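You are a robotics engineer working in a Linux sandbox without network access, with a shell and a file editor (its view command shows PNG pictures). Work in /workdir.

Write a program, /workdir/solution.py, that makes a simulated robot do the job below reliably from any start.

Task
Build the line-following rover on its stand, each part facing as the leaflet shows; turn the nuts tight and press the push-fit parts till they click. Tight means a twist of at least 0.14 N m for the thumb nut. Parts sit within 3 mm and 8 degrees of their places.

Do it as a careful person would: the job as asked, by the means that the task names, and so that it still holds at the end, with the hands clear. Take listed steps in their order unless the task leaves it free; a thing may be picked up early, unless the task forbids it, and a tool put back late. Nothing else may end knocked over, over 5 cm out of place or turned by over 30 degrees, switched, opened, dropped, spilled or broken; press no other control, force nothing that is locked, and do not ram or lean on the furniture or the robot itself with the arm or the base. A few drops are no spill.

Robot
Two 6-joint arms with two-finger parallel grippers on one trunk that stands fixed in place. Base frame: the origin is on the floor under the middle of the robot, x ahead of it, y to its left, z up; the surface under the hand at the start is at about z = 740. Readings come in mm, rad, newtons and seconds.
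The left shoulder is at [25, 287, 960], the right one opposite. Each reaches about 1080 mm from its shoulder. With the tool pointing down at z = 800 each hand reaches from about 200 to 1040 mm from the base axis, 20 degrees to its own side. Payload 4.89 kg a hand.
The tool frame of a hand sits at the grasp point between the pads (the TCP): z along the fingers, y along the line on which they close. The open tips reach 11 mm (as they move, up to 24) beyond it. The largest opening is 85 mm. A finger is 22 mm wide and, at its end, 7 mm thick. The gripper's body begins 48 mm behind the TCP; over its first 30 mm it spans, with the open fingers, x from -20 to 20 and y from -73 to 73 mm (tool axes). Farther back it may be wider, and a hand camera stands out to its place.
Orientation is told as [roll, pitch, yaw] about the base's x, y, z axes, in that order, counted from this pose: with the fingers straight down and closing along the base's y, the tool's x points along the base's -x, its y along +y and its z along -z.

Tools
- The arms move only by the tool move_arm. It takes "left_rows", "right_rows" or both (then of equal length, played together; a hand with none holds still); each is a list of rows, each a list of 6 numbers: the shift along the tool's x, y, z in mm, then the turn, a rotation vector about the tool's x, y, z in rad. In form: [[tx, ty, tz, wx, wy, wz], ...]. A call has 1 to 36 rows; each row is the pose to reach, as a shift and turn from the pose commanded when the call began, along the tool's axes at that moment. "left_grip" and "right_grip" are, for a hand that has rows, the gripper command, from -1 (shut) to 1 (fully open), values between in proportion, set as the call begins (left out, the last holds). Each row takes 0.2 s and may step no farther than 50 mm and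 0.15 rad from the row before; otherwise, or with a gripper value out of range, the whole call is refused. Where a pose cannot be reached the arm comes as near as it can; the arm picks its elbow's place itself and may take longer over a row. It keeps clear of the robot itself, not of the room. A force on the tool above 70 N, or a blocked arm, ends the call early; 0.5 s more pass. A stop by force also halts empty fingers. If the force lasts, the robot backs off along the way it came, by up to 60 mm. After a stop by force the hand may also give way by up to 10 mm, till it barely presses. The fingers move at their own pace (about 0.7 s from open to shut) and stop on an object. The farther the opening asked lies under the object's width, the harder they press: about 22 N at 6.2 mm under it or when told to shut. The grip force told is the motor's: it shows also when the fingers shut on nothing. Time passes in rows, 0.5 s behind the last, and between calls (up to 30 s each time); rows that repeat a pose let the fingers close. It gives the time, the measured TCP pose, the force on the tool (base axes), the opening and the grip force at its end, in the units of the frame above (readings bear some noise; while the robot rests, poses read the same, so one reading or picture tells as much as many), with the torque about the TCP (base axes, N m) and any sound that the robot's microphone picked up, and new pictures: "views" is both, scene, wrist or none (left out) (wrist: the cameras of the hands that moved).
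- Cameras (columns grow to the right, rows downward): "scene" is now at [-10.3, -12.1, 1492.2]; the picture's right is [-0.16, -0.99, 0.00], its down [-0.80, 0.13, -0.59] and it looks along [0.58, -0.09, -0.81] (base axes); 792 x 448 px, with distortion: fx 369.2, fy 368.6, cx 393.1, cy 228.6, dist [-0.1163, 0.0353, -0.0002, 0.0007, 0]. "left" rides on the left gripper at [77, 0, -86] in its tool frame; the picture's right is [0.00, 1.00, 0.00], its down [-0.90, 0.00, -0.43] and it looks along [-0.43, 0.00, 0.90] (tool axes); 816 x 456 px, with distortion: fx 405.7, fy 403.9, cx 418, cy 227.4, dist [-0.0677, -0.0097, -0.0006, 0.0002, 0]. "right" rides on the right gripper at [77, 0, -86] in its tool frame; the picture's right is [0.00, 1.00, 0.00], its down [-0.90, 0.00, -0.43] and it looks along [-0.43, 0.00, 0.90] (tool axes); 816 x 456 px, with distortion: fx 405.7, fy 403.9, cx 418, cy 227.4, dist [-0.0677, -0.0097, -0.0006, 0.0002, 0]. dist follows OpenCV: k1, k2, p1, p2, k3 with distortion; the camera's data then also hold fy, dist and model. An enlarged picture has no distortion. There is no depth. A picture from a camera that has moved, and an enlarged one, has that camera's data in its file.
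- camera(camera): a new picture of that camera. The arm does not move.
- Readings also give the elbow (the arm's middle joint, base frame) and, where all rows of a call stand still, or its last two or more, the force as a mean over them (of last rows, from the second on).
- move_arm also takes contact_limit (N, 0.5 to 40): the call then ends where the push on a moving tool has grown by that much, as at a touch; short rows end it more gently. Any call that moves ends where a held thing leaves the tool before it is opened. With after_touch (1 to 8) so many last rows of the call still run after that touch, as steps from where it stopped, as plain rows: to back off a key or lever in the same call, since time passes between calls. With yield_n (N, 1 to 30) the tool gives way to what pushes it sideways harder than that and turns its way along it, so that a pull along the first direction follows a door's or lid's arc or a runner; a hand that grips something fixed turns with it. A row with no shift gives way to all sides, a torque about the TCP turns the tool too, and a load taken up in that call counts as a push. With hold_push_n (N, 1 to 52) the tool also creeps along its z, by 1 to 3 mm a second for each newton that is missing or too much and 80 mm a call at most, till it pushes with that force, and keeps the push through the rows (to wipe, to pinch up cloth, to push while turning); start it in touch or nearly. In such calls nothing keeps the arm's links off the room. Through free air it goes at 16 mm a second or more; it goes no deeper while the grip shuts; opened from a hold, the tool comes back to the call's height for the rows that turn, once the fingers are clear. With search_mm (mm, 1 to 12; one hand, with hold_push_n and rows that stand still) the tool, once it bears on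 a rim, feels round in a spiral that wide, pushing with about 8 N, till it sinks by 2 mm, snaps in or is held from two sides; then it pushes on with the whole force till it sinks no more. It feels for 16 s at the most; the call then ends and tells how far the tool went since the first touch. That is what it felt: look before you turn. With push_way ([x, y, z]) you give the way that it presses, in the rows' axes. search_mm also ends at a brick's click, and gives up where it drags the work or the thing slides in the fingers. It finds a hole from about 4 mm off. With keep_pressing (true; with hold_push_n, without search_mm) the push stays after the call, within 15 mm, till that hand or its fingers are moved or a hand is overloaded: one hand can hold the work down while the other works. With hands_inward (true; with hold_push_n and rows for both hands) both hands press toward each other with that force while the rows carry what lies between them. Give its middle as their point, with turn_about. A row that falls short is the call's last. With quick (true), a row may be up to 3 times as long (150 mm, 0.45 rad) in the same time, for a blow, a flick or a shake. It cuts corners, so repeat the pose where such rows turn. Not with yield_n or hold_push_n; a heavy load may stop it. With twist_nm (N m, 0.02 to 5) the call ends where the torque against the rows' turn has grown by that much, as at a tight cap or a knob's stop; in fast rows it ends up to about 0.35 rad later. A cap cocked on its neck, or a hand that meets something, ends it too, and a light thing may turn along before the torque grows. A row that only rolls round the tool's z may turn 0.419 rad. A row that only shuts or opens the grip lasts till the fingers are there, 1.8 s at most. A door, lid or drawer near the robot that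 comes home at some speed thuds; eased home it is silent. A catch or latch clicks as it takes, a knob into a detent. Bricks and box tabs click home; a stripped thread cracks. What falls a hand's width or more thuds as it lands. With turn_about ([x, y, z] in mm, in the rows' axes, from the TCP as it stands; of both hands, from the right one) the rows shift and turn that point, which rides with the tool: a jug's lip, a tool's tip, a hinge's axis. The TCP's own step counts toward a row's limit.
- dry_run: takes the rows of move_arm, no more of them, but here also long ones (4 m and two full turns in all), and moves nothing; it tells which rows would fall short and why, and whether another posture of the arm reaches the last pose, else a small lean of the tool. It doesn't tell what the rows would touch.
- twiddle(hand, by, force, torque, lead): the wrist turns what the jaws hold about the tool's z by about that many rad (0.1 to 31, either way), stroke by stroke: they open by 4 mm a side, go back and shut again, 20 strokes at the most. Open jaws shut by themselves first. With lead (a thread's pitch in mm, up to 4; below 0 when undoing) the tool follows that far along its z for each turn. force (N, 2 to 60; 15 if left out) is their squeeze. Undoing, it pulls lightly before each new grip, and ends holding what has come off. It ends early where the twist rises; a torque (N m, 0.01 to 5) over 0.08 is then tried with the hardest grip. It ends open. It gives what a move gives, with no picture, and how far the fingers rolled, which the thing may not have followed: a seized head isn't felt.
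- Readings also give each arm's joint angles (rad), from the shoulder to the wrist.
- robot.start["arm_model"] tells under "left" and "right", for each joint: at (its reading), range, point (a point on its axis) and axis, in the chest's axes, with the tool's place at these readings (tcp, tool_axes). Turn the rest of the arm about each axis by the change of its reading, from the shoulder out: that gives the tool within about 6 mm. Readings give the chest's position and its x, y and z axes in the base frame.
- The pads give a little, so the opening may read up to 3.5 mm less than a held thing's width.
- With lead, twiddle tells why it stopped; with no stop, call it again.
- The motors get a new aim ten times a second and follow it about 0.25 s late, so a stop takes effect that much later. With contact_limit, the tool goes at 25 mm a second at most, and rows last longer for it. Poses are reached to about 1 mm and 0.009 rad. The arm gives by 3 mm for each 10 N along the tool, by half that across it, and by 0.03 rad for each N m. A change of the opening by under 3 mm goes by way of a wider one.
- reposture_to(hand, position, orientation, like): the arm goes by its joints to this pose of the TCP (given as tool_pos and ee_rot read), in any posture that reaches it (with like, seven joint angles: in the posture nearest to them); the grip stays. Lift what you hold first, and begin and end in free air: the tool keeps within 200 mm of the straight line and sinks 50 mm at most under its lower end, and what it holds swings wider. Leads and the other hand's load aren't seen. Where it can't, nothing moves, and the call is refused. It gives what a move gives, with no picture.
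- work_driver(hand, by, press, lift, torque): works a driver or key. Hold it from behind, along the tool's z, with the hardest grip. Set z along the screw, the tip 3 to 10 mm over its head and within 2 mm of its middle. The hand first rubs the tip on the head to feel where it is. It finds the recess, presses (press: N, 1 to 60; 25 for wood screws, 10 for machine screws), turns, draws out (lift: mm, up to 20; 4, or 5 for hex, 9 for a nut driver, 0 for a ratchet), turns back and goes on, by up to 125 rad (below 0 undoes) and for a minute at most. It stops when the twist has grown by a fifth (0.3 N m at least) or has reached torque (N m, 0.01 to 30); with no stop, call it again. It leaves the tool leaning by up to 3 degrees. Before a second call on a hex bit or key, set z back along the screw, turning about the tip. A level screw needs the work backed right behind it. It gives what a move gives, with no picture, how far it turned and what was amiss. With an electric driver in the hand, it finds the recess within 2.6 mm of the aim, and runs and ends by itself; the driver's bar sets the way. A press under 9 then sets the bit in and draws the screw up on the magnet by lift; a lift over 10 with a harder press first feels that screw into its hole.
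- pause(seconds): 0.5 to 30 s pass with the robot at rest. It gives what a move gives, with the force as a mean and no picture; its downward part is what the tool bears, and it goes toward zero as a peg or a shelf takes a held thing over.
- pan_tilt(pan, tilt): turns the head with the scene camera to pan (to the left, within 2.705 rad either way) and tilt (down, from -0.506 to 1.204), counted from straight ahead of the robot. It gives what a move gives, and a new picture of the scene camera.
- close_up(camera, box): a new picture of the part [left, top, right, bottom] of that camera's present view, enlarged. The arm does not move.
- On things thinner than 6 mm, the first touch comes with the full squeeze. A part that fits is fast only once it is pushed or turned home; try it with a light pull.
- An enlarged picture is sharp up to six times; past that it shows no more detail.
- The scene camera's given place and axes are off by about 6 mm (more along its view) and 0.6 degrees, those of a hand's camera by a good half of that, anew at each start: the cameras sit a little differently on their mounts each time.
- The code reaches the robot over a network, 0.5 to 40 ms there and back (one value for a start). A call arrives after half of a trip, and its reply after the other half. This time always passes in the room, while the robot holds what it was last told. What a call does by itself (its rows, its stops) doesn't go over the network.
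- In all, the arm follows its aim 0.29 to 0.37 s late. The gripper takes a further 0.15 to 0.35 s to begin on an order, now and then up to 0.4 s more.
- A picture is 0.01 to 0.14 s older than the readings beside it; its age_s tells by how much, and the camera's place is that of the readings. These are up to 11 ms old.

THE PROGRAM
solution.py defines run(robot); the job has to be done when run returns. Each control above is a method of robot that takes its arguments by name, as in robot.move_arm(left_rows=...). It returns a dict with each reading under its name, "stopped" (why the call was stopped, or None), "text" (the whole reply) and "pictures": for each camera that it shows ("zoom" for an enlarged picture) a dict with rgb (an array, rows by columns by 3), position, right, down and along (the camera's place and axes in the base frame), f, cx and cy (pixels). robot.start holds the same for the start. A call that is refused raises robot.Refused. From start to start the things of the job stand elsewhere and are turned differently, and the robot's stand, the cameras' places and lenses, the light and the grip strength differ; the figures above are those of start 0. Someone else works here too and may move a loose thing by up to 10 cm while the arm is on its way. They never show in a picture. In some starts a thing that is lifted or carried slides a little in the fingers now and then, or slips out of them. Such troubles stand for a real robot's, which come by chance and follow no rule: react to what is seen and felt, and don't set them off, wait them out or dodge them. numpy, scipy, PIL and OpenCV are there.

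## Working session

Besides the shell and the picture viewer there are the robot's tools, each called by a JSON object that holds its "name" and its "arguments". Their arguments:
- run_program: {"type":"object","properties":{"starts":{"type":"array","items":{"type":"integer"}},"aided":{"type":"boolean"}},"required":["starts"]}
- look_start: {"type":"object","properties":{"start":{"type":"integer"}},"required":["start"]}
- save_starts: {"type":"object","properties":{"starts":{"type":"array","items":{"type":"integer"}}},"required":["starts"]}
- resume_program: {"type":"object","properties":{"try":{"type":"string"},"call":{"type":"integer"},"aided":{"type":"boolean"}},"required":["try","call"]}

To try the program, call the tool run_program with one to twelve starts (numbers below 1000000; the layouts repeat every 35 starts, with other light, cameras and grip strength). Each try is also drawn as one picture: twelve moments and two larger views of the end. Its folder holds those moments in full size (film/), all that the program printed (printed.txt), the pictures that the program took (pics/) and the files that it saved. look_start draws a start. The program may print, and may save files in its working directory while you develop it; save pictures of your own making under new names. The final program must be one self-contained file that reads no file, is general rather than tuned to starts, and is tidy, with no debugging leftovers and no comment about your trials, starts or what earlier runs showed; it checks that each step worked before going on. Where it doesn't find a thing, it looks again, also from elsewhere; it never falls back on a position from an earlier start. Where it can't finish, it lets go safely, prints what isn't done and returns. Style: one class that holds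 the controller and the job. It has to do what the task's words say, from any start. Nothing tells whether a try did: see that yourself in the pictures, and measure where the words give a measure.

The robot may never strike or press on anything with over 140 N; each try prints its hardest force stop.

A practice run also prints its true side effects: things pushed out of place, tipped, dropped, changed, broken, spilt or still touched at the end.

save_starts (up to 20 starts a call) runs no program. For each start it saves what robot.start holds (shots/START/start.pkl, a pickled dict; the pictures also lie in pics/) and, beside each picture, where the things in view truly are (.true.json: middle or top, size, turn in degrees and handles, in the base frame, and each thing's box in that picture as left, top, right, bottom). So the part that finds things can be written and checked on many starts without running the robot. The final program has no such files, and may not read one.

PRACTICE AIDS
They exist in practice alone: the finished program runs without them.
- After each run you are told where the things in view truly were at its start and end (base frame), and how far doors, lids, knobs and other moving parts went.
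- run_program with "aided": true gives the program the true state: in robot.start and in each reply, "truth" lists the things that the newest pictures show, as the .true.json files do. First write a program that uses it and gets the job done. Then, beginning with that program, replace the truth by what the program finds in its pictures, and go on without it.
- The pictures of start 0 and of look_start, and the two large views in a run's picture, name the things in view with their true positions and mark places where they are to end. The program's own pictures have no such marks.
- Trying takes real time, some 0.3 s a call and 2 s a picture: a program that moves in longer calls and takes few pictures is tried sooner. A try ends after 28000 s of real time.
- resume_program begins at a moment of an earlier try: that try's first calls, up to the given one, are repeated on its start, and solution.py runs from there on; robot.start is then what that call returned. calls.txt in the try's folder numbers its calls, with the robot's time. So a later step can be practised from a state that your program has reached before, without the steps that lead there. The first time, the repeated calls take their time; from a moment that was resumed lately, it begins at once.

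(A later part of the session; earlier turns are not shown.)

```bash
kill -- -$(cat /tmp/bash_jobs.1000/285092ffe98a/pid) 2>/dev/null; cd /workdir; wc -l src/*.py dev/*.py; cat src/a_geom.py src/b_shape.py
```

```text
    66 src/a_geom.py
   149 src/b_shape.py
   163 src/c_parts.py
   123 src/d_arm.py
   365 src/e_vision.py
   661 src/f_job.py
    39 dev/ba.py
    27 dev/base0.py
     5 dev/build.py
    20 dev/cam.py
    13 dev/dump.py
    29 dev/exp.py
     5 dev/lib.py
    52 dev/measure.py
    14 dev/mont.py
    21 dev/ortho.py
    13 dev/rect.py
    76 dev/survey0.py
    73 dev/tail_log.py
    17 dev/tail_survey.py
    35 dev/tools.py
  1966 total
"""Builds the line-following rover on its stand, step by step as the leaflet shows.

Lengths are in mm and angles in rad; a pose is a 4x4 matrix. The parts are found by
fitting their shapes to pictures, and seated by feel.
"""
import itertools
from types import SimpleNamespace as Record

import cv2
import numpy as np
from scipy.spatial.transform import Rotation

X, Y, Z = np.eye(3)


# ---------------------------------------------------------------- poses

def unit(v):
    v = np.asarray(v, float)
    return v / np.maximum(np.linalg.norm(v, axis=-1, keepdims=True), 1e-12)


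def turn(vector):
    return Rotation.from_rotvec(vector).as_matrix()


def turn_vector(matrix):
    return Rotation.from_matrix(matrix).as_rotvec()


def pose(place=(0, 0, 0), axes=np.eye(3)):
    matrix = np.eye(4)
    matrix[:3, :3], matrix[:3, 3] = axes, place
    return matrix


def inverse(matrix):
    return pose(-matrix[:3, 3] @ matrix[:3, :3], matrix[:3, :3].T)


def apply(matrix, points):
    return np.asarray(points, float) @ matrix[:3, :3].T + matrix[:3, 3]


def shifted(matrix, shift):
    return pose(matrix[:3, 3] + shift, matrix[:3, :3])


def between(a, b):
    """The smallest turn that takes direction a to direction b."""
    a, b = unit(a), unit(b)
    axis = np.cross(a, b)
    if np.linalg.norm(axis) < 1e-6 and a @ b < 0:
        return turn(np.pi * unit(np.cross(a, X if abs(a[0]) < 0.9 else Y)))
    return turn(unit(axis) * np.arctan2(np.linalg.norm(axis), a @ b))


def gap(a, b):
    """Distance and angle between two poses."""
    return np.linalg.norm(a[:3, 3] - b[:3, 3]), np.linalg.norm(turn_vector(a[:3, :3].T @ b[:3, :3]))


def downward(yaw=0.0, lean=0.0):
    """Tool axes with the fingers down; a positive lean turns the hand camera toward the vertical."""
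    return turn(Z * yaw) @ turn(Y * lean) @ np.diag([-1.0, 1.0, -1.0])


# ---------------------------------------------------------------- shapes

COLOURS = ['any', 'red', 'blue', 'green', 'purple', 'orange', 'yellow', 'teal', 'white', 'black', 'metal', 'brass',
           'wood', 'table']
COLOUR = {name: i for i, name in enumerate(COLOURS)}


def box(colour, centre, size, rounding=0.0):
    return Record(colour=COLOUR[colour], centre=np.array(centre, float), half=np.array(size, float) / 2, axis=None,
                  rounding=rounding)


def rod(colour, centre, axis, diameter, length, rounding=0.0):
    half = np.full(3, diameter / 2)
    half[axis] = length / 2
    return Record(colour=COLOUR[colour], centre=np.array(centre, float), half=half, axis=axis, rounding=rounding)


def frame(colour, centre, size, wall):
    """The four walls of a socket."""
    (x, y, z), (a, b, h) = centre, size
    return ([box(colour, (x, y + s * (b - wall) / 2, z), (a, wall, h)) for s in (1, -1)]
            + [box(colour, (x + s * (a - wall) / 2, y, z), (wall, b, h)) for s in (1, -1)])


def edges_of(solid, spacing):
    """Rows of (point, tangent, the two faces' normals, rounding) along a solid's edges; a rod's side has no faces."""
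    rows, axes, r = [], np.eye(3), solid.rounding
    flat = int(np.argmin(solid.half)) if solid.half.min() < 0.2 else None

    def along(k):
        n = max(2, int(2 * solid.half[k] / spacing + 0.5))
        return ((np.arange(n) + 0.5) / n * 2 - 1) * (solid.half[k] - r)

    if solid.axis is None:
        for k, a, b in itertools.product(range(3), (1, -1), (1, -1)):
            i, j = (k + 1) % 3, (k + 2) % 3
            if k == flat or (i == flat and a < 0) or (j == flat and b < 0):
                continue
            n1, n2 = a * axes[i], b * axes[j]
            core = solid.centre + n1 * (solid.half[i] - r) + n2 * (solid.half[j] - r)
            rows += [np.r_[core + t * axes[k], axes[k], n1, n2, r] for t in along(k)]
        return rows
    k, i, j = solid.axis, (solid.axis + 1) % 3, (solid.axis + 2) % 3
    n = max(12, 4 * int(np.pi * solid.half[i] / spacing / 2 + 0.5))
    for end, angle in itertools.product((1,) if flat == k else (1, -1), (np.arange(n) + 0.5) * 2 * np.pi / n):
        out = np.cos(angle) * axes[i] + np.sin(angle) * axes[j]
        core = solid.centre + end * axes[k] * (solid.half[k] - r) + out * (solid.half[i] - r)
        rows.append(np.r_[core, np.cross(axes[k], out), end * axes[k], out, r])
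    if flat != k:
        rows += [np.r_[solid.centre + t * axes[k], s * axes[k], np.zeros(6), solid.half[i]]
                 for s in (1, -1) for t in along(k)]
    return rows


def shape(solids, spacing=2.0):
    """A body made of axis-aligned boxes and rods."""
    edges = [edges_of(solid, spacing) for solid in solids]
    centre, half = np.array([s.centre for s in solids]), np.array([s.half for s in solids])
    low, high = (centre - half).min(0), (centre + half).max(0)
    return Record(solids=solids, spacing=spacing, skin=skin(solids, 1.5 * spacing), centre=centre, half=half, colour=np.array([s.colour for s in solids]),
                  edges=np.concatenate(edges), owner=np.repeat(np.arange(len(solids)), [len(e) for e in edges]),
                  low=low, high=high, corners=np.array(list(itertools.product(*zip(low, high)))))


def cast(body, origin, rays):
    """For each solid of the body and each ray, how far along the ray it is met (inf if not)."""
    rays = np.where(np.abs(rays) < 1e-9, 1e-9, rays).T
    origin = np.reshape(np.transpose(origin), (3, -1))
    slope = 1 / rays
    depth = np.empty((len(body.solids), rays.shape[1]))
    for n, solid in enumerate(body.solids):
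        start = origin - solid.centre[:, None]
        if solid.axis is None:
            middle, reach = -start * slope, solid.half[:, None] * np.abs(slope)
            near, far = (middle - reach).max(0), (middle + reach).min(0)
        else:
            k, i, j = solid.axis, (solid.axis + 1) % 3, (solid.axis + 2) % 3
            a, b = rays[i] ** 2 + rays[j] ** 2, start[i] * rays[i] + start[j] * rays[j]
            square = b * b - a * (start[i] ** 2 + start[j] ** 2 - solid.half[i] ** 2)
            root = np.sign(square) * np.sqrt(np.abs(square))
            middle, reach = -start[k] * slope[k], solid.half[k] * np.abs(slope[k])
            near, far = np.maximum((-b - root) / a, middle - reach), np.minimum((root - b) / a, middle + reach)
        depth[n] = np.where((near <= far) & (far > 0), near, np.inf)
    return depth


def outline(body, eye):
    """The edge points of a body that show from the eye, with outward directions and the colours on either side."""
    core, tangent, n1, n2, r = np.split(body.edges, [3, 6, 9, 12], axis=1)
    sight = unit(core - eye)
    facing1, facing2 = (n1 * sight).sum(1), (n2 * sight).sum(1)
    side = ~n1.any(1)
    crease = (facing1 < 0) & (facing2 < 0)
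    out = unit(np.cross(tangent, sight))
    out *= np.where(((n1 + n2) * out).sum(1) < 0, -1, 1)[:, None]
    thin = body.half[body.owner].min(1) < 0.2
    out = np.where((thin & crease)[:, None], out * np.sign((np.where(
        body.half[body.owner].argmin(1)[:, None] == np.abs(n1).argmax(1)[:, None], n2, n1) * out).sum(1))[:, None], out)
    points = core + r * np.where(crease[:, None], (n1 + n2) * np.sqrt(0.5), out)
    crease &= ~thin
    index = np.nonzero(side | (facing1 < 0) | (facing2 < 0))[0]
    offset = points[index] + 0.3 * out[index] * ~crease[index, None] - eye
    depth = cast(body, eye, unit(offset))
    depth[body.owner[index], np.arange(len(index))] = np.inf
    nearest, far = depth.min(0), np.linalg.norm(offset, axis=1)
    inner = body.colour[body.owner[index]]
    outer = np.where(crease[index], inner, np.where(np.isinf(nearest), 0, body.colour[depth.argmin(0)]))
    keep = (nearest > far - 0.6) & ((inner != outer) | (crease[index] & (nearest > far + 0.3)))
    index = index[keep]
    return Record(index=index, points=points[index], out=out[index], inner=inner[keep], outer=outer[keep],
                  crease=crease[index], all=points)


def skin(solids, spacing):
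    """Points all over the surfaces of some solids."""
    points = []
    for solid in solids:
        lines = [np.linspace(-1, 1, int(2 * h / spacing) + 2) for h in solid.half]
        faces = [np.stack(np.meshgrid(*[[-1, 1] if i == k else line for i, line in enumerate(lines)]), -1).reshape(-1, 3)
                 for k in range(3)]
        grid = np.concatenate(faces)
        if solid.axis is not None:
            across = np.arange(3) != solid.axis
            grid[:, across] = unit(grid[:, across]) * np.abs(grid[:, across]).max(1, keepdims=True)
        points.append(solid.centre + grid * solid.half)
    return np.concatenate(points)


def distance(solids, points):
    """How far each point lies outside the solids; inside it is negative."""
    nearest = np.full(len(points), np.inf)
    for solid in solids:
        offset = np.abs(points - solid.centre).T
        beyond = offset - solid.half[:, None]
        if solid.axis is not None:
            i, j = (solid.axis + 1) % 3, (solid.axis + 2) % 3
            beyond = np.stack([beyond[solid.axis], np.hypot(offset[i], offset[j]) - solid.half[i]])
        nearest = np.minimum(nearest, np.sqrt((np.maximum(beyond, 0) ** 2).sum(0)) + np.minimum(beyond.max(0), 0))
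    return nearest


def moved(solids, place):
    """The same solids at a pose whose axes are square to theirs."""
    swap = np.abs(np.round(place[:3, :3]))
    return [Record(colour=s.colour, centre=apply(place, s.centre), half=swap @ s.half, rounding=s.rounding,
                   axis=None if s.axis is None else int(swap[:, s.axis].argmax())) for s in solids]
```

```bash
cd /workdir; cat src/c_parts.py src/d_arm.py
```

```text
# ---------------------------------------------------------------- the kit
# Every part is described as it sits on the finished rover: x to the back, y to the left, z up.

UP, ALL_WAYS = [Z], [Z, -Z, X, -X, Y, -Y]
HALF_TURN = {name: pose(axes=turn(np.pi * axis)) for name, axis in zip('xyz', (X, Y, Z))}


def hold(centre, across, width, face, depth):
    """A way to grip: its middle, the line of closing, the width, the size of the face that the pads may touch,
    and how far past the middle the tips go at best."""
    lines = [np.linspace(-size / 2, size / 2, 11 if size else 1) for size in face]
    return Record(centre=np.array(centre, float), across=across, width=width, depth=depth,
                  touch=np.array(list(itertools.product(*lines))))


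def kind(name, solids, rests, holds=(), colour='any', spin=None, flip=None, engage=0.0, push=0.0, lean=0.55,
         spacing=2.0):
    """A sort of thing.

    It may rest with any of `rests` pointing up, looks the same when turned about axis `spin` or by half a turn
    about axis `flip`, first meets its seat `engage` short of home, and goes home with a force of `push` while the
    gripper leans by `lean` at most.
    """
    return Record(name=name, body=shape(solids, spacing), rests=[unit(up) for up in rests], holds=holds,
                  colour=COLOUR[colour], spin=spin, flips=[pose()] + ([HALF_TURN[flip]] if flip else []),
                  engage=engage, push=push, lean=lean)


def motor(colour, side):
    solids = [box(colour, (-5.85, 0, 0), (43.3, 21, 22), 1.2), box('metal', (21.7, 0, 0), (11.6, 21, 22), 1.4),
              box('white', (-5.5, 0, 11), (36, 12.7, 0.1)), rod('brass', (12.4, side * 13.1, 0), 1, 8.5, 5.3),
              rod('metal', (12.4, side * 19.5, 0), 1, 5, 18, 0.5)]
    holds = [hold((x, 0, 0), Y, 21, (22, 0, 19), 2) for x in (-7, -15)]
    holds += [hold((-7, 0, 0), Z, 22, (22, 18, 0), 2), hold((0, 0, 0), X, 55, (0, 18, 19), 2)]
    return kind(colour + ' motor', solids, [Z, -Z, X, -X, side * Y, (0.4, -side * 0.9, 0)], holds, colour,
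                engage=5, push=22)


RED_MOTOR, BLUE_MOTOR = motor('red', 1), motor('blue', -1)
WHEEL = kind('wheel', [rod('black', (0, 0, 0), 1, 55, 18, 2.5), rod('yellow', (0, 9, 0), 1, 44, 0.1),
                       rod('yellow', (0, -9, 0), 1, 44, 0.1), rod('yellow', (0, 9.5, 0), 1, 13.7, 3),
                       rod('black', (0, 11, 0), 1, 5.2, 0.1)],
             [Z, Y, -Y], [hold((0, -3, 0), X, 55, (0, 8, 0), 6)], 'yellow', spin=1, engage=12, push=25, lean=0.85)
CELL = kind('cell', [rod('purple', (5.75, 0, 0), 0, 18, 53, 1), rod('red', (-26.5, 0, 0), 0, 18, 11.5, 1),
                     rod('metal', (32.25, 0, 0), 0, 13, 0.1)],
            [Z, X, -X], [hold((x, 0, 0), Y, 18, (30, 0, 0), 4.5) for x in (0, 12, -12)], 'purple',
            spin=0, engage=14, push=27)
SENSOR = kind('line sensor', [box('green', (0, 0, 0), (21, 15, 20), 1.3), rod('white', (0, 0, 10.4), 2, 5.8, 0.8)],
              ALL_WAYS, [hold((0, 0, 0), Y, 15, (18, 0, 17), 1), hold((0, 0, 0), X, 21, (0, 12, 17), 1),
                         hold((0, 0, 0.4), Z, 20.8, (4, 4, 0), 4)],
              'green', flip='z', engage=6, push=22)
SPACER = kind('spacer', [rod('white', (0, 0, 0), 2, 12, 30, 0.6), rod('any', (0, 0, 15), 2, 5.8, 0.1),
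                         rod('any', (0, 0, -15), 2, 5.8, 0.1)],
              [Z, X], [hold((0, 0, 5), Y, 12, (0, 0, 18), 4), hold((0, 0, -2), Y, 12, (0, 0, 24), 2)], 'white',
              spin=2, flip='x', engage=45, spacing=1.5)
DECK = kind('deck', [box('orange', (0, 0, -1.5), (100, 116, 3))]
            + frame('black', (20, 0, 2.5), (47, 57, 5), 2.7) + frame('black', (-36.5, 0, 6), (14.7, 24.5, 12), 2.7)
            + [rod('any', (x, side * y, 0), 2, 6, 0.1) for x, y in ((-38, 44), (38, 49)) for side in (1, -1)],
            UP, [hold((20, 0, 2.5), Y, 57, (40, 0, 5), 1.7), hold((-36.5, 0, 6), Y, 24.5, (14, 0, 12), 4),
                 hold((20, 0, 2.5), X, 47, (0, 40, 5), 1.7), hold((-36.5, 0, 6), X, 14.7, (0, 24, 12), 4)], 'orange',
            engage=15, spacing=3.0)
NUT = kind('thumb nut', [rod('brass', (0, 0, 0), 2, 19.2, 12.8), rod('brass', (0, 0, 0), 2, 20.6, 8.5),
                         rod('any', (0, 0, 6.4), 2, 5.8, 0.1), rod('any', (0, 0, -6.4), 2, 5.8, 0.1)],
           [Z, X], [hold((0, 0, 0), Y, 21, (0, 0, 10), 3)], 'brass', spin=2, flip='x', engage=12, lean=0.05, spacing=1.5)
CONTROLLER = kind('controller', [box('teal', (0, 0, 0), (40, 50, 18), 1.5), box('white', (7, 0, 9), (13, 34, 0.1)),
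                                 rod('green', (-11, 0, 9.4), 2, 7.8, 0.8)],
                  ALL_WAYS, [hold((0, 0, 0), Y, 50, (36, 0, 15), 1), hold((0, 0, 0), X, 40, (0, 46, 15), 1),
                             hold((0, 0, 0), Z, 18, (36, 46, 0), 1)], 'teal', engage=5, push=22)
SONAR = kind('sonar', [box('blue', (0, 0, 0), (12.5, 44, 25), 1.2), box('black', (0, 0, -18.4), (8, 18, 12), 0.6)]
             + [rod('metal', (-9.9, y, 0), 0, 16, 7.3, 0.8) for y in (12, -12)]
             + [rod('black', (-13.55, y, 0), 0, 11.6, 0.1) for y in (12, -12)],
             ALL_WAYS, [hold((0, 0, 0), Y, 44, (10, 0, 22), 3), hold((-3.6, 0, 0), X, 19.8, (0, 22, 8), 4)],
             'blue', engage=12, push=22, lean=0.85)
MAST = kind('mast', [rod('metal', (0, 0, -43), 2, 7.7, 14, 0.6), rod('black', (0, 0, -12), 2, 13.4, 48, 1),
                     rod('orange', (0, 0, 20), 2, 21, 18, 1), rod('orange', (0, 0, 27), 2, 21, 22, 6)],
            [Z, (1, 0, -0.08)], [hold((0, 0, 20), Y, 21, (0, 0, 16), 7), hold((0, 0, -5), Y, 13.4, (0, 0, 24), 4)],
            'orange', spin=2, engage=12.5, push=22, lean=1.1)

STUDS = [(-53, 44), (-53, -44), (23, 49), (23, -49)]
CHASSIS = kind('chassis', [box('metal', (0, 0, -1.5), (199, 115, 3)), rod('black', (80, 0, 6.25), 2, 16, 12.5),
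                           box('black', (-7, 0, 1), (72.5, 60, 2))]
               + [box('black', (x, 0, 7.85), (2.5, 60, 15.7)) for x in (-42, 28)]
               + [rod('metal', (x, y, 22.5), 2, 4.8, 45, 0.5) for x, y in STUDS]
               + [solid for side, colour in ((1, 'red'), (-1, 'blue')) for solid in
                  frame('black', (67, side * 43, 2.5), (63, 29, 5), 3)
                  + frame('black', (-83, side * 26, 3), (29, 23, 6), 3)
                  + [box(colour, (66.5, side * 43, 0.1), (54, 20, 0.1)), box('red', (-31, side * 17, 2.1), (12, 12, 0.1))]
                  + [box('black', (x, side * y, 7), (8, 3, 14)) for x in (-29, 19) for y in (6.5, 27.5)]],
               UP, colour='black', spacing=3.0)
STAND = kind('stand', [box('any', (0, 0, -30.5), (219, 150, 3)), box('any', (0, 0, -17), (208, 124, 27))], UP, spacing=3.0)
TABLE_BELOW_CHASSIS = 32.0


def board(side, fixtures):
    cradle = [box('wood', (55, -side * 89 + y, 4), (50, 3, 8)) for y in (13, -13)]
    return kind('board', [box('wood', (0, 0, -4), (220, 260, 8))] + cradle + fixtures, UP, colour='wood', spacing=3.0)


BOARDS = {1: board(1, [rod('wood', (63, y, 5), 2, 4.5, 10) for y in (-26, 16, 58, 100)]
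                   + [box('wood', (-52, y, 2), (40, 3, 4)) for y in (-25, -6, 30, 49)]),
          -1: board(-1, [rod('wood', (-7, -51, 6), 2, 19, 12), rod('any', (-7, -51, 12), 2, 9, 0.1),
                         box('wood', (-75, -51, 4), (15, 25, 8))])}
DECK_REST = kind('deck rest', [box('wood', (0, y, 0), (90, 10, 12)) for y in (30, -30)]
                 + [box('wood', (0, 0, 0), (10, 50, 12))], UP, colour='wood', flip='z', spacing=3.0)
LEAFLET = kind('leaflet', [box('white', (0, 0, 0), (3, 426, 303))], [(-0.5, 0, 0.866)], colour='white', spacing=8.0)


def seat(part, place, axes=np.eye(3), way=-Z, on='chassis'):
    """Where a part belongs on the chassis or on the deck, and the way it goes in."""
    return Record(kind=part, pose=pose(place, axes), way=way, on=on)


STEPS = ([seat(RED_MOTOR, (67, 43, 11)), seat(BLUE_MOTOR, (67, -43, 11)),
          seat(WHEEL, (79.4, 69, 11), turn(np.pi * Z), -Y), seat(WHEEL, (79.4, -69, 11), way=Y)]
         + [seat(CELL, (-7, y, 11)) for y in (17, -17)] + [seat(SENSOR, (-83, y, 10)) for y in (26, -26)]
         + [seat(SPACER, (x, y, 15)) for x, y in STUDS] + [seat(DECK, (-15, 0, 33))]
         + [seat(NUT, (x, y, 39.4)) for x, y in STUDS]
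         + [seat(CONTROLLER, (20, 0, 9), on='deck'), seat(SONAR, (-36.5, 0, 24.4), on='deck'), seat(MAST, (80, 0, 50))])


def look_alikes(part, place, step=np.pi / 12):
    """All the poses in which the part is the same as at this one."""
    if part.spin is None:
        return [place @ flip for flip in part.flips]
    axis = np.eye(3)[part.spin]
    level = np.cross(Z, place[:3, part.spin]) @ place[:3, :3]
    if np.linalg.norm(level) > 0.05:
        place = place @ pose(axes=between(part.holds[0].across, level * np.sign(level @ part.holds[0].across + 1e-9)))
    return [place @ pose(axes=turn(axis * angle)) @ flip
            for flip in part.flips for angle in np.arange(0, 2 * np.pi - 1e-6, step)]


def difference(part, a, b):
    """Distance and angle between two poses of a part, its symmetry aside."""
    if part.spin is None:
        return min((gap(a @ flip, b) for flip in part.flips), key=lambda g: g[1])
    along = max((a @ flip)[:3, part.spin] @ b[:3, part.spin] for flip in part.flips)
    return gap(a, b)[0], np.arccos(np.clip(along, -1, 1))


def nearest_alike(part, place, like):
    """The look-alike of a pose that is turned least from another."""
    place = max((place @ flip for flip in part.flips), key=lambda p: -gap(p, like)[1] if part.spin is None
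                else p[:3, part.spin] @ like[:3, part.spin])
    if part.spin is None:
        return place
    return pose(place[:3, 3], between(like[:3, part.spin], place[:3, part.spin]) @ like[:3, :3])


def lowest(body, axes):
    """How far the body reaches below its origin when turned so."""
    return -(body.skin @ axes[2]).min()


def thing(part, place):
    """A thing of some kind at a pose in the room."""
    return Record(kind=part, body=part.body, pose=place)


def size_of(body):
    return np.linalg.norm(body.skin, axis=1).max()


# ---------------------------------------------------------------- the arms

SIDE = {'left': 1, 'right': -1}
OPEN = 85.0
HAND_CAMERA = pose((77, 0, -86), np.array([[0, 1, 0], [-0.9026, 0, -0.4305], [-0.4305, 0, 0.9026]]).T)
WRIST_RANGE = 2.95


def tip(width):
    """How far the finger tips reach past the grasp point at an opening."""
    return np.sqrt(57.13 ** 2 - (37.57 - (OPEN - width) / 2) ** 2) - 32.74


def fingers(inner, outer=None):
    """The room that the fingers take at an opening, or while they move between two."""
    outer = inner if outer is None else outer
    end, start = tip(inner), tip(outer)

    def pair(half, near, far, top, bottom):
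        near, far = inner / 2 + near, outer / 2 + far
        return [box('black', (0, side * (near + far) / 2, (start - top + end - bottom) / 2),
                    (2 * half, far - near, end - bottom - start + top)) for side in (1, -1)]

    return pair(11, 0, 7.5, 38, 0) + pair(7, 7, 14, 42, 6) + pair(19.5, 0, 33, 55, 39)


def gripper(inner, outer):
    """The room that the whole gripper takes."""
    knee = tip(inner) - 52
    return fingers(inner, outer) + [
        box('black', (0, 0, (knee - 95) / 2), (40, 135 + 16 * outer / OPEN, knee + 95)),
        rod('black', (0, 0, -135), 2, 76, 110), box('black', (67, 0, -95.5), (58, 40, 35)),
        box('black', (-44, 0, -99), (22, 34, 42)), rod('black', (0, 0, -245), 2, 125, 120)]


def posture(hand, tool):
    """How the arm stands for a tool pose: the last joint's angle, the reach to spare, and points along the wrist."""
    mirror = np.array([1, -SIDE[hand], 1])
    place, across, along = tool[:3, 3] * mirror, tool[:3, 0] * mirror, tool[:3, 2] * mirror
    shoulder = np.array([60, -420, 960])
    wrist = place - 242 * along - shoulder
    pan = np.arctan2(wrist[1], wrist[0]) - np.arcsin(134 / max(np.hypot(wrist[0], wrist[1]), 135))
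    aside = np.array([-np.sin(pan), np.cos(pan), 0])
    link = unit(np.cross(along, aside))
    forearm_end = wrist - 100 * link - 134 * aside
    reach = np.linalg.norm(forearm_end)
    spare = min(817 - reach, reach - 200, 400 * (0.93 - abs(along @ aside)), 400 * (0.9 - link[2]))
    roll = np.arctan2(np.cross(-link, across) @ along, -link @ across)
    joints = np.array([wrist, wrist - 100 * link, forearm_end])
    return Record(roll=-SIDE[hand] * roll, spare=spare, joints=(joints + shoulder) * mirror)


def reachable(hand, tool, spare=12):
    stance = posture(hand, tool)
    return stance.spare > spare and abs(stance.roll) < WRIST_RANGE and tool[1, 3] * SIDE[hand] > -260


def path(hand, start, end, stride=40.0):
    """Poses along the straight line between two, turning the way that the last joint allows."""
    swing = turn_vector(between(start[:3, 2], end[:3, 2]))
    first, last = posture(hand, start).roll, posture(hand, end).roll

    def at(share):
        tool = pose(start[:3, 3] + share * (end[:3, 3] - start[:3, 3]), turn(share * swing) @ start[:3, :3])
        return tool @ pose(axes=turn(Z * (first + share * (last - first) - posture(hand, tool).roll)))

    count = int(max(gap(start, end)[0] / stride, abs(last - first) / 0.13, np.linalg.norm(swing) / 0.13)) + 1
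    while True:
        poses = [at(share) for share in np.arange(1, count) / count] + [end]
        if count > 100 or all(gap(a, b)[1] < 0.135 for a, b in zip([start] + poses, poses)):
            return poses
        count += 1 + count // 5


def clearance(hand, tool, opening, points, floor, load=None):
    """How near the arm, with its fingers between two openings and with its load, comes to the points or the floor."""
    solids, joints = gripper(*opening), posture(hand, tool).joints
    local = apply(inverse(tool), points)
    local = local[(np.abs(local[:, :2]) < 120).all(1) & (local[:, 2] < 50)]
    gaps = [distance(solids, local).min(initial=25), joints[:, 2].min() - 65 - floor,
            tool[2, 3] + min(s.centre @ tool[2, :3] - s.half @ np.abs(tool[2, :3]) for s in solids) - floor]
    high = points[points[:, 2] > joints[:, 2].min() - 100]
    gaps.append(np.linalg.norm(high[:, None] - joints, axis=2).min(initial=200) - 65)
    if load:
        place = tool @ load.pose
        near = apply(inverse(place), points)
        gaps += [distance(load.body.solids, near[(np.abs(near) < 100).all(1)]).min(initial=25),
                 apply(place, load.body.corners)[:, 2].min() - floor]
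    return min(gaps)


def grips(part):
    """The ways to hold a part, each with the tool's pose in the part's frame and a cost."""
    found = []
    for rank, way in enumerate(part.holds):
        for sign, angle, less in itertools.product((1, -1), np.arange(24) * np.pi / 12, (0, 1.5, 3, 5, 7, 9)):
            across, depth = sign * way.across, way.depth - less
            along = turn(across * angle) @ np.roll(way.across, 1)
            axes = np.c_[np.cross(across, along), across, along]
            touch = way.touch @ axes
            bite = np.minimum(depth - touch[:, 2], 11 - np.abs(touch[:, 0])).max()
            if bite >= 2:
                tool = pose(way.centre + along * (depth - tip(way.width)), axes)
                found.append(Record(tool=tool, width=way.width, cost=0.3 * rank + 0.15 * less + 0.5 * max(4 - bite, 0)))
    return found


def lean_of(tool):
    return np.arccos(np.clip(-tool[2, 2], -1, 1))


def cheapest(options, extra):
    """The least total and its option among (cost, option) pairs; `extra` is slow, so it is asked only if need be."""
    least, best = np.inf, None
    for cost, option in sorted(options, key=lambda pair: pair[0]):
        if cost >= least:
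            break
        total = cost + extra(option)
        if total < least:
            least, best = total, option
    return least, best
```

```bash
cd /workdir; cat src/e_vision.py
```

```text
# ---------------------------------------------------------------- pictures

# For each colour: the ends of its line in the plane of ln(red / green) and ln(blue / green), the width of that line,
# and the least and most brightness, with the surroundings at 1.
TINTS = {'red': ((0.55, -0.05), (1.7, -0.1), 0.17, 0.1, 3), 'blue': ((-0.35, 0.5), (-1.3, 1.2), 0.22, 0.1, 3),
         'green': ((-0.5, -0.25), (-1.7, -0.8), 0.18, 0.1, 3), 'purple': ((0.25, 0.45), (0.9, 1.3), 0.17, 0.1, 3),
         'orange': ((0.5, -0.75), (0.9, -1.7), 0.2, 0.25, 3), 'yellow': ((0.25, -1.2), (0.3, -2.8), 0.16, 0.15, 3),
         'teal': ((-0.2, 0.05), (-0.7, 0.15), 0.1, 0.1, 0.68), 'white': ((-0.05, 0.03), (0.1, -0.15), 0.09, 0.55, 3),
         'black': ((-0.05, 0.02), (0.08, -0.1), 0.2, 0, 0.5), 'metal': ((-0.15, 0.1), (0.2, -0.35), 0.1, 0.2, 3),
         'brass': ((0, -0.2), (0.25, -0.9), 0.15, 0.2, 3), 'wood': ((0.14, -0.26), (0.36, -0.62), 0.06, 0.4, 1.6),
         'table': ((-0.02, 0), (-0.25, 0.14), 0.055, 0.5, 1.3)}
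LEVEL = 150.0


def likeness(rgb):
    """For each pixel and colour, from 0 to 1, how well a surface of that colour would explain it."""
    tint = np.log((rgb[..., [0, 2]] + 6) / (rgb[..., 1:2] + 6))
    brightness = rgb @ np.array([0.33, 0.47, 0.2]) / LEVEL
    result = np.ones(rgb.shape[:-1] + (len(COLOURS),), np.float32)
    for name, (start, end, width, least, most) in TINTS.items():
        line, offset = np.subtract(end, start), tint - start
        aside = offset - np.clip(offset @ line / (line @ line), 0, 1)[..., None] * line
        inside = np.clip((brightness - least) / 0.12 + 1, 0, 1) * np.clip((most - brightness) / 0.12 + 1, 0, 1)
        result[..., COLOUR[name]] = np.exp(-0.5 * ((aside ** 2).sum(-1) / width ** 2) ** 1.5) * inside
    return result


def evidence_table():
    """For each of 64^3 pixel values and each colour: from -1 (surely not that) to 1 (that, and no background)."""
    levels = np.arange(64) * 4 + 1.5
    like = likeness(np.stack(np.meshgrid(levels, levels, levels, indexing='ij'), -1).reshape(-1, 3))
    ground = np.repeat(like[:, [COLOUR['wood'], COLOUR['table']]].max(1, keepdims=True), len(COLOURS), 1)
    ground[:, COLOUR['wood']], ground[:, COLOUR['table']] = like[:, COLOUR['table']], like[:, COLOUR['wood']]
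    for shiny in ('white', 'brass'):
        like[:, COLOUR[shiny]] = np.maximum(like[:, COLOUR[shiny]], 0.8 * like[:, [COLOUR['wood'], COLOUR['table']]].max(1))
    table = like * (1 - ground) - (1 - like) * (1 + ground) / 2
    table[:, COLOUR['any']] = 0
    return table


EVIDENCE = evidence_table()


def balanced(rgb):
    """The picture with the colour cast taken out, so that table and boards look as usual."""
    rgb = cv2.GaussianBlur(rgb.astype(np.float32), (0, 0), 0.7)
    sample = rgb[::12, ::12].reshape(-1, 3)
    brightness = sample.mean(1)
    sample = sample[brightness > 0.6 * np.percentile(brightness, 75)]
    gain = np.clip(LEVEL / np.median(sample.mean(1)), 0.75, 1.6)
    shifts = np.linspace(-0.16, 0.16, 9)
    casts = np.array([[red, 0, blue] for red in shifts for blue in shifts])
    like = likeness(sample[::4] * gain * np.exp(casts)[:, None])
    merit = like[..., [COLOUR['wood'], COLOUR['table']]].max(-1).mean(1) - 3 * (casts ** 2).sum(1)
    weight = np.exp((merit - merit.max()) / 0.02)
    return rgb * (gain * np.exp(weight @ casts / weight.sum())).astype(np.float32)


def make_view(picture, camera, screens=()):
    """A picture without distortion, its camera's pose, and the (body, pose) pairs that may hide things in it."""
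    rgb = balanced(picture['rgb'])
    return Record(rgb=rgb, lab=cv2.cvtColor(np.minimum(rgb / 300, 1), cv2.COLOR_RGB2Lab), camera=camera,
                  eye=camera[:3, 3], focal=picture['f'], centre=np.array([picture['cx'], picture['cy']]),
                  size=np.array(rgb.shape[1::-1]), screens=list(screens))


def project(view, points):
    local = apply(inverse(view.camera), points)
    return local[..., :2] / np.maximum(local[..., 2:], 1) * view.focal + view.centre


def rays(view, pixels):
    flat = (np.asarray(pixels, float) - view.centre) / view.focal
    return unit(np.concatenate([flat, np.ones_like(flat[..., :1])], -1)) @ view.camera[:3, :3].T


def on_level(view, pixels, height):
    """Where the rays through pixels reach a height."""
    along = rays(view, pixels)
    return view.eye + along * (height - view.eye[2]) / np.minimum(along[..., 2:], -0.01)


def seen(view, points):
    """Which points are in the picture with nothing known before them."""
    pixels = project(view, points)
    clear = ((pixels > 3) & (pixels < view.size - 4)).all(1)
    far = np.linalg.norm(points - view.eye, axis=1)
    for body, place in view.screens:
        depth = cast(body, apply(inverse(place), view.eye), unit(points - view.eye) @ place[:3, :3])
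        clear &= depth.min(0) > far - 1
    return clear


def sample(image, pixels):
    return cv2.remap(image, pixels.astype(np.float32), None, cv2.INTER_LINEAR, borderMode=cv2.BORDER_REPLICATE)


def codes(rgb):
    """Each pixel's row in the table of evidence."""
    level = np.clip(rgb / np.maximum(rgb.max(-1, keepdims=True) / 255, 1) / 4, 0, 63).astype(np.int32)
    return (level[..., 0] * 64 + level[..., 1]) * 64 + level[..., 2]


# ---------------------------------------------------------------- fitting shapes to pictures

AREA_WORTH = 1 / 6


def surface(body, eye):
    """An even scatter of the body's points that face the eye, their colours, and the area that each stands for."""
    middle = (body.low + body.high) / 2
    axes = between(Z, middle - eye)
    span = (body.corners - middle) @ axes[:, :2]
    step = max(0.7 * body.spacing, np.sqrt(np.prod(np.ptp(span, axis=0)) / 700))
    lines = [np.arange(low, high, step) for low, high in zip(1.08 * span.min(0), 1.08 * span.max(0))]
    along = unit(middle + np.stack(np.meshgrid(*lines), -1).reshape(-1, 2) @ axes[:, :2].T - eye)
    depth = cast(body, eye, along)
    met = np.isfinite(depth.min(0))
    return eye + along[met] * depth.min(0)[met, None], body.colour[depth.argmin(0)[met]], step ** 2


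def edges_near(view, body, place, reach):
    """Looks across the body's outline, by `reach` either way, for the three likeliest edges at each point."""
    line = outline(body, apply(inverse(place), view.eye))
    points, out = apply(place, line.points), line.out @ place[:3, :3].T
    keep = seen(view, points) & seen(view, points + out * min(reach, 2))
    if keep.sum() < 4:
        return None
    points, out, inner, outer = points[keep], out[keep], line.inner[keep], line.outer[keep]
    tangents = body.edges[line.index[keep], 3:6] @ place[:3, :3].T
    pixels = project(view, points)
    ahead = project(view, points + tangents) - pixels
    scale = view.focal / np.median((points - view.eye) @ view.camera[:3, 2])
    along = unit(ahead)
    normal = along[:, ::-1] * (1, -1)
    normal *= np.sign(((project(view, points + out) - pixels) * normal).sum(1, keepdims=True) + 1e-9)
    step = max(0.5, reach * scale / 24)
    lag = max(1, round(1 / step))
    offsets = step * np.arange(-(count := int(max(reach * scale, 2) / step) + 4 * lag), count + 1)
    grid = pixels[:, None] + offsets[:, None] * normal[:, None]
    lab = sum(sample(view.lab, grid + shift * along[:, None]) for shift in (-1.5, 0, 1.5)) / 3 * (1, 1.5, 1.5)
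    slope = np.linalg.norm(lab[:, 2 * lag:] - lab[:, :-2 * lag], axis=2)[:, 2 * lag:-2 * lag]
    code = codes(sample(view.rgb, grid))
    ours = EVIDENCE[code, inner[:, None]] - EVIDENCE[code, outer[:, None]]
    change = (ours[:, :-6 * lag] - ours[:, 6 * lag:]) / 2
    worth = slope / (slope + 5) * np.clip(0.75 + change, 0.15, 1.25)
    before, peak, after = slope[:, :-2], slope[:, 1:-1], slope[:, 2:]
    worth = worth[:, 1:-1] * (peak >= before) * (peak > after)
    found = offsets[3 * lag + 1:-3 * lag - 1] + step * np.clip(
        0.5 * (before - after) / np.minimum(before - 2 * peak + after, -1e-6), -0.5, 0.5)
    best = np.argsort(-worth, axis=1)[:, :3]
    pull = np.stack([((project(view, points + axis * 0.01) - pixels) * normal).sum(1) for axis in (X, Y, Z)], 1)
    length = np.minimum(np.linalg.norm(ahead, axis=1) / scale, 1) * body.spacing * np.where(line.crease[keep], 0.2, 1)
    return Record(points=points, pull=pull * 100 / scale, length=length, grain=1 / scale,
                  found=np.take_along_axis(found, best, 1) / scale, worth=np.take_along_axis(worth, best, 1))


def stiffness(shift, angle, axes=np.eye(3)):
    """How firmly a pose is believed, from the spread of its place and of its angles along some axes."""
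    spread = np.r_[np.broadcast_to(shift, 3), np.broadcast_to(angle, 3)]
    both = np.kron(np.eye(2), axes)
    return both @ np.diag(spread ** -2.0) @ both.T


def twist_between(a, b):
    return np.r_[b[:3, 3] - a[:3, 3], turn_vector(b[:3, :3] @ a[:3, :3].T)]


def refine(body, place, views, reaches=(4, 2, 1), belief=stiffness(6, 0.25)):
    """Moves a pose until the body's outline lies on edges of the views. Gives the pose and its stiffness."""
    start, firmness = place, belief
    for reach in reaches:
        parts = [e for e in (edges_near(view, body, place, reach) for view in views) if e]
        if not parts:
            break
        points, pull, length, found, worth = (np.concatenate([getattr(e, name) for e in parts])
                                              for name in ('points', 'pull', 'length', 'found', 'worth'))
        noise = np.concatenate([np.full(len(e.points), np.hypot(0.12, 0.4 * e.grain)) for e in parts])[:, None]
        lever = np.c_[pull, np.cross(points - place[:3, 3], pull)]
        step, back = np.zeros(6), twist_between(place, start)
        for width in reach * np.array([0.7, 0.6, 0.5, 0.4, 0.3, 0.25, 0.2, 0.2]):
            near = worth * np.exp(-0.5 * (found - (lever @ step)[:, None]) ** 2 / (width ** 2 + noise ** 2))
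            share = near / (near.sum(1, keepdims=True) + 0.25) * length[:, None] / 8 / noise ** 2
            firmness = belief + lever.T @ (lever * share.sum(1, keepdims=True))
            step = np.linalg.solve(firmness, lever.T @ (share * found).sum(1) + belief @ back)
        place = pose(place[:3, 3] + step[:3], turn(step[3:]) @ place[:3, :3])
    return place, firmness


def rate(body, place, views, slack=0.35):
    """How well the views bear out a pose: the sum of the evidence, that as a share of the most, and the amount seen."""
    total = amount = 0.0
    for view in views:
        edges = edges_near(view, body, place, 3 * slack)
        if not edges:
            continue
        near = np.exp(-0.5 * edges.found ** 2 / (slack ** 2 + edges.grain ** 2))
        points, colours, area = surface(body, apply(inverse(place), view.eye))
        points = apply(place, points)
        pixels = sample(view.rgb, project(view, points)[None])[0]
        shown = seen(view, points)
        total += (2 * np.minimum(edges.worth * near, 0.8).max(1) - 0.6) @ edges.length
        total += EVIDENCE[codes(pixels), colours][shown].sum() * area * AREA_WORTH
        amount += edges.length.sum() + shown.sum() * area * AREA_WORTH
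    return Record(pose=place, total=total, share=total / max(amount, 1), amount=amount)


def patch(view, centre, radius, grain):
    """The view around a point, square to the line of sight: maps of edges in six directions, then of each colour."""
    axes = between(Z, centre - view.eye)
    line = np.arange(-(half := int(radius / grain)), half + 1) * grain
    points = centre + np.stack(np.meshgrid(line, line), -1) @ axes[:, :2].T
    shown = seen(view, points[::3, ::3].reshape(-1, 3)).reshape((2 * half) // 3 + 1, -1)
    shown = cv2.resize(shown.astype(np.float32), points.shape[:2])
    pixels = project(view, points)
    blur = max(0.4 * grain * view.focal / np.linalg.norm(centre - view.eye), 0.3)
    lab, rgb = (sample(cv2.GaussianBlur(image, (0, 0), blur), pixels) for image in (view.lab, view.rgb))
    right, down = (cv2.Sobel(lab, cv2.CV_32F, *way) / 4 for way in ((1, 0), (0, 1)))
    maps = []
    for angle in np.arange(6) * np.pi / 6:
        c, s = np.float32(np.cos(angle)), np.float32(np.sin(angle))
        edge = np.linalg.norm(c * right + s * down, axis=2) - np.linalg.norm(c * down - s * right, axis=2) - 1.5
        edge = np.maximum(edge, 0)
        maps.append(2 * cv2.GaussianBlur(cv2.dilate(edge / (edge + 5), np.ones((2, 2))), (0, 0), 0.8) - 0.6)
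    maps = np.concatenate([maps, np.moveaxis(EVIDENCE[codes(rgb)], 2, 0)]) * shown
    return Record(maps=maps.astype(np.float32), axes=axes, eye=view.eye, half=half)


def match(body, place, area, shifts, grain):
    """The evidence in a patch for the body at a pose, with each of these shifts."""
    eye = apply(inverse(place), area.eye)
    line, (points, colours, weight) = outline(body, eye), surface(body, eye)
    axes = place[:3, :3].T @ area.axes
    out, tangents = line.out @ axes, body.edges[line.index, 3:6] @ axes
    layers = np.r_[np.round(np.arctan2(out[:, 1], out[:, 0]) * 6 / np.pi).astype(int) % 6, 6 + colours]
    weights = np.r_[np.hypot(tangents[:, 0], tangents[:, 1]) * body.spacing * np.where(line.crease, 0.2, 1),
                    np.full(len(points), weight * AREA_WORTH)].astype(np.float32)
    local = (np.r_[line.points, points] - eye) @ axes
    moves = np.round(shifts @ area.axes[:, :2] / grain).astype(int)
    first, size = moves.min(0), np.ptp(moves, axis=0) + 1
    corner = np.round(local[:, :2] / local[:, 2:] * np.linalg.norm(eye) / grain).astype(int) + area.half + first
    corner = np.clip(corner, 0, 2 * area.half + 1 - size)
    windows = np.lib.stride_tricks.sliding_window_view(area.maps, size[::-1], (1, 2))
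    scores = np.tensordot(weights, windows[layers, corner[:, 1], corner[:, 0]], 1)
    return scores[moves[:, 1] - first[1], moves[:, 0] - first[0]]


def resting_turns(part, yaws=None):
    """The ways in which a part may be turned when it lies on something level."""
    turns = []
    for up in part.rests:
        upright = part.spin is not None and abs(up[part.spin]) > 0.9
        for yaw in [0] if upright else np.arange(0, 2 * np.pi - 0.01, np.pi / 12) if yaws is None else yaws:
            axes = pose(axes=turn(Z * yaw) @ between(up, Z))
            if all(difference(part, axes, other)[1] > 0.01 for other in turns[-24:] if len(part.flips) > 1):
                turns.append(axes)
    return [t[:3, :3] for t in turns]


def search(part, near, views, reach, floors, turns, tilts=0, keep=6):
    """The likeliest poses of a part that lies within reach of a point, on a floor at one of these heights."""
    body = part.body
    size = size_of(body)
    grain = max(0.55 * body.spacing, reach / 28)
    centre = np.r_[near[:2], np.mean(floors) + min(size / 2, lowest(body, turns[0]))]
    areas = [patch(view, centre, 1.15 * (size + reach) + np.ptp(floors) + 0.5 * size, grain) for view in views]
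    line = np.arange(-reach, reach + 0.01, grain)
    grid = np.stack(np.meshgrid(line, line, np.array(floors, float) - centre[2]), -1).reshape(-1, 3)
    grid = grid[np.hypot(grid[:, 0], grid[:, 1]) <= reach]

    def best_place(axes):
        shifts = grid + Z * lowest(body, axes)
        scores = sum(match(body, pose(centre, axes), area, shifts, grain) for area in areas)
        return Record(total=scores.max(), pose=pose(centre + shifts[scores.argmax()], axes))

    found = distinct(part, [best_place(axes) for axes in turns], 0.3)
    for _ in range(tilts):
        leans = [turn(Z * k * np.pi / 3) @ X * 0.3 for k in range(6)]
        found += [best_place(turn(lean) @ guess.pose[:3, :3]) for guess in found[:4] for lean in leans]
        found = distinct(part, found, 0.25)
    return [guess.pose for guess in distinct(part, found, 0.5)[:keep]]


def distinct(part, guesses, angle, most=12):
    """The best guesses, without those that are nearly the same as a better one."""
    kept = []
    for guess in sorted(guesses, key=lambda g: -g.total):
        if len(kept) < most and all((difference(part, guess.pose, k.pose) > np.array([8, angle])).any() for k in kept):
            kept.append(guess)
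    return kept


def settle(part, guesses, views, reaches=(4, 2, 1)):
    """Refines and rates guesses; gives the distinct ones, best first."""
    return distinct(part, [rate(part.body, refine(part.body, guess, views, reaches)[0], views) for guess in guesses], 0.5)


def covered(view, solids_at):
    """The pixels that some (solid, pose) pairs take up."""
    mask = np.zeros(view.size[::-1], np.uint8)
    signs = np.array(list(itertools.product((1, -1), repeat=3)))
    for solid, place in solids_at:
        corners = project(view, apply(place, solid.centre + signs * (solid.half + 1.5)))
        cv2.fillConvexPoly(mask, cv2.convexHull(np.clip(corners, -5000, 5000).astype(np.int32)), 1)
    return mask > 0


def hints(view, part, known):
    """Where a picture has the part's colour, or for a shiny part any contrast, that no known thing accounts for."""
    shiny = COLOURS[part.colour] in ('white', 'brass')
    solids = [(solid, t.pose) for t in known for solid in t.body.solids]
    alike = (part.colour, COLOUR['white'], COLOUR['metal'], COLOUR['any']) if shiny else (part.colour, COLOUR['white'])
    evidence = EVIDENCE[codes(view.rgb), part.colour]
    heat = np.maximum(evidence, 0)
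    heat[covered(view, [pair for pair in solids if pair[0].colour in alike])] = 0
    if shiny:
        lab = np.clip(view.lab * 2 + (0, 128, 128), 0, 255).astype(np.uint8)
        contrast = np.linalg.norm(lab.astype(np.float32) - cv2.medianBlur(lab, int(view.focal / 16) * 2 + 1), axis=2)
        contrast[covered(view, [pair for pair in solids if pair[0].colour != COLOUR['wood'] or pair[0].half.max() < 60])] = 0
        heat = np.maximum(heat / 2, np.clip(contrast / 30 - 0.15, 0, 1) * (evidence > -0.45))
    shown = ~covered(view, [(solid, place) for body, place in view.screens for solid in body.solids])
    return np.dstack([heat * shown, shown]).astype(np.float32)


def spots(part, views, known, middle, extent, heights, most):
    """The places in an area, at some heights, where the views agree best that the part may be."""
    lines = [np.arange(-half, half, 2.5) + centre for centre, half in zip(middle, extent)]
    images, found = [hints(view, part, known) for view in views], []
    for height in heights:
        grid = np.stack(np.meshgrid(*lines, height), -1)[:, :, 0]
        total = sum(cv2.remap(image, project(view, grid).astype(np.float32), None, cv2.INTER_LINEAR)
                    for view, image in zip(views, images))
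        heat = cv2.GaussianBlur(total[..., 0] / (total[..., 1] + 0.3), (0, 0), max(size_of(part.body) / 12, 1.6))
        peaks = (heat == cv2.dilate(heat, np.ones((9, 9)))) & (heat > 0.07)
        found += zip(heat[peaks], grid[peaks])
    kept = []
    for _, place in sorted(found, key=lambda pair: -pair[0]):
        if all(np.hypot(*(place - other)[:2]) > 0.7 * size_of(part.body) for other in kept):
            kept.append(place)
    return kept[:most]


def best_views(views, point, radius, count=3):
    """The views that show all round a point from nearest."""
    ring = point + radius * np.array([(0, 0, 0), X, -X, Y, -Y, Z])
    shown = [(seen(view, ring).mean(), view) for view in views]
    shown.sort(key=lambda pair: np.linalg.norm(pair[1].eye - point) / (pair[0] + 0.01))
    return [view for share, view in shown[:count] if share > 0.6]


def hand_eye(views, fits):
    """From fits of one fixed body in several views: the error of the camera's mount, and the body's true pose."""
    first = fits[0][0]
    normal, right = np.diag(np.r_[np.zeros(6), np.full(3, 5.0 ** -2), np.full(3, 0.01 ** -2)]), np.zeros(12)
    for view, (place, firmness) in zip(views, fits):
        axes = view.camera[:3, :3]
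        swing = np.cross(axes.T, place[:3, 3] - view.eye).T
        effect = np.block([[np.eye(3), np.zeros((3, 3)), -axes, -swing], [np.zeros((3, 3)), np.eye(3), np.zeros((3, 3)), -axes]])
        weight = np.linalg.inv(np.linalg.inv(firmness) + np.linalg.inv(stiffness(0.15, 0.001)))
        normal += effect.T @ weight @ effect
        right += effect.T @ weight @ twist_between(first, place)
    body_shift, body_turn, mount_shift, mount_turn = np.linalg.solve(normal, right).reshape(4, 3)
    return pose(mount_shift, turn(mount_turn)), pose(first[:3, 3] + body_shift, turn(body_turn) @ first[:3, :3])
```

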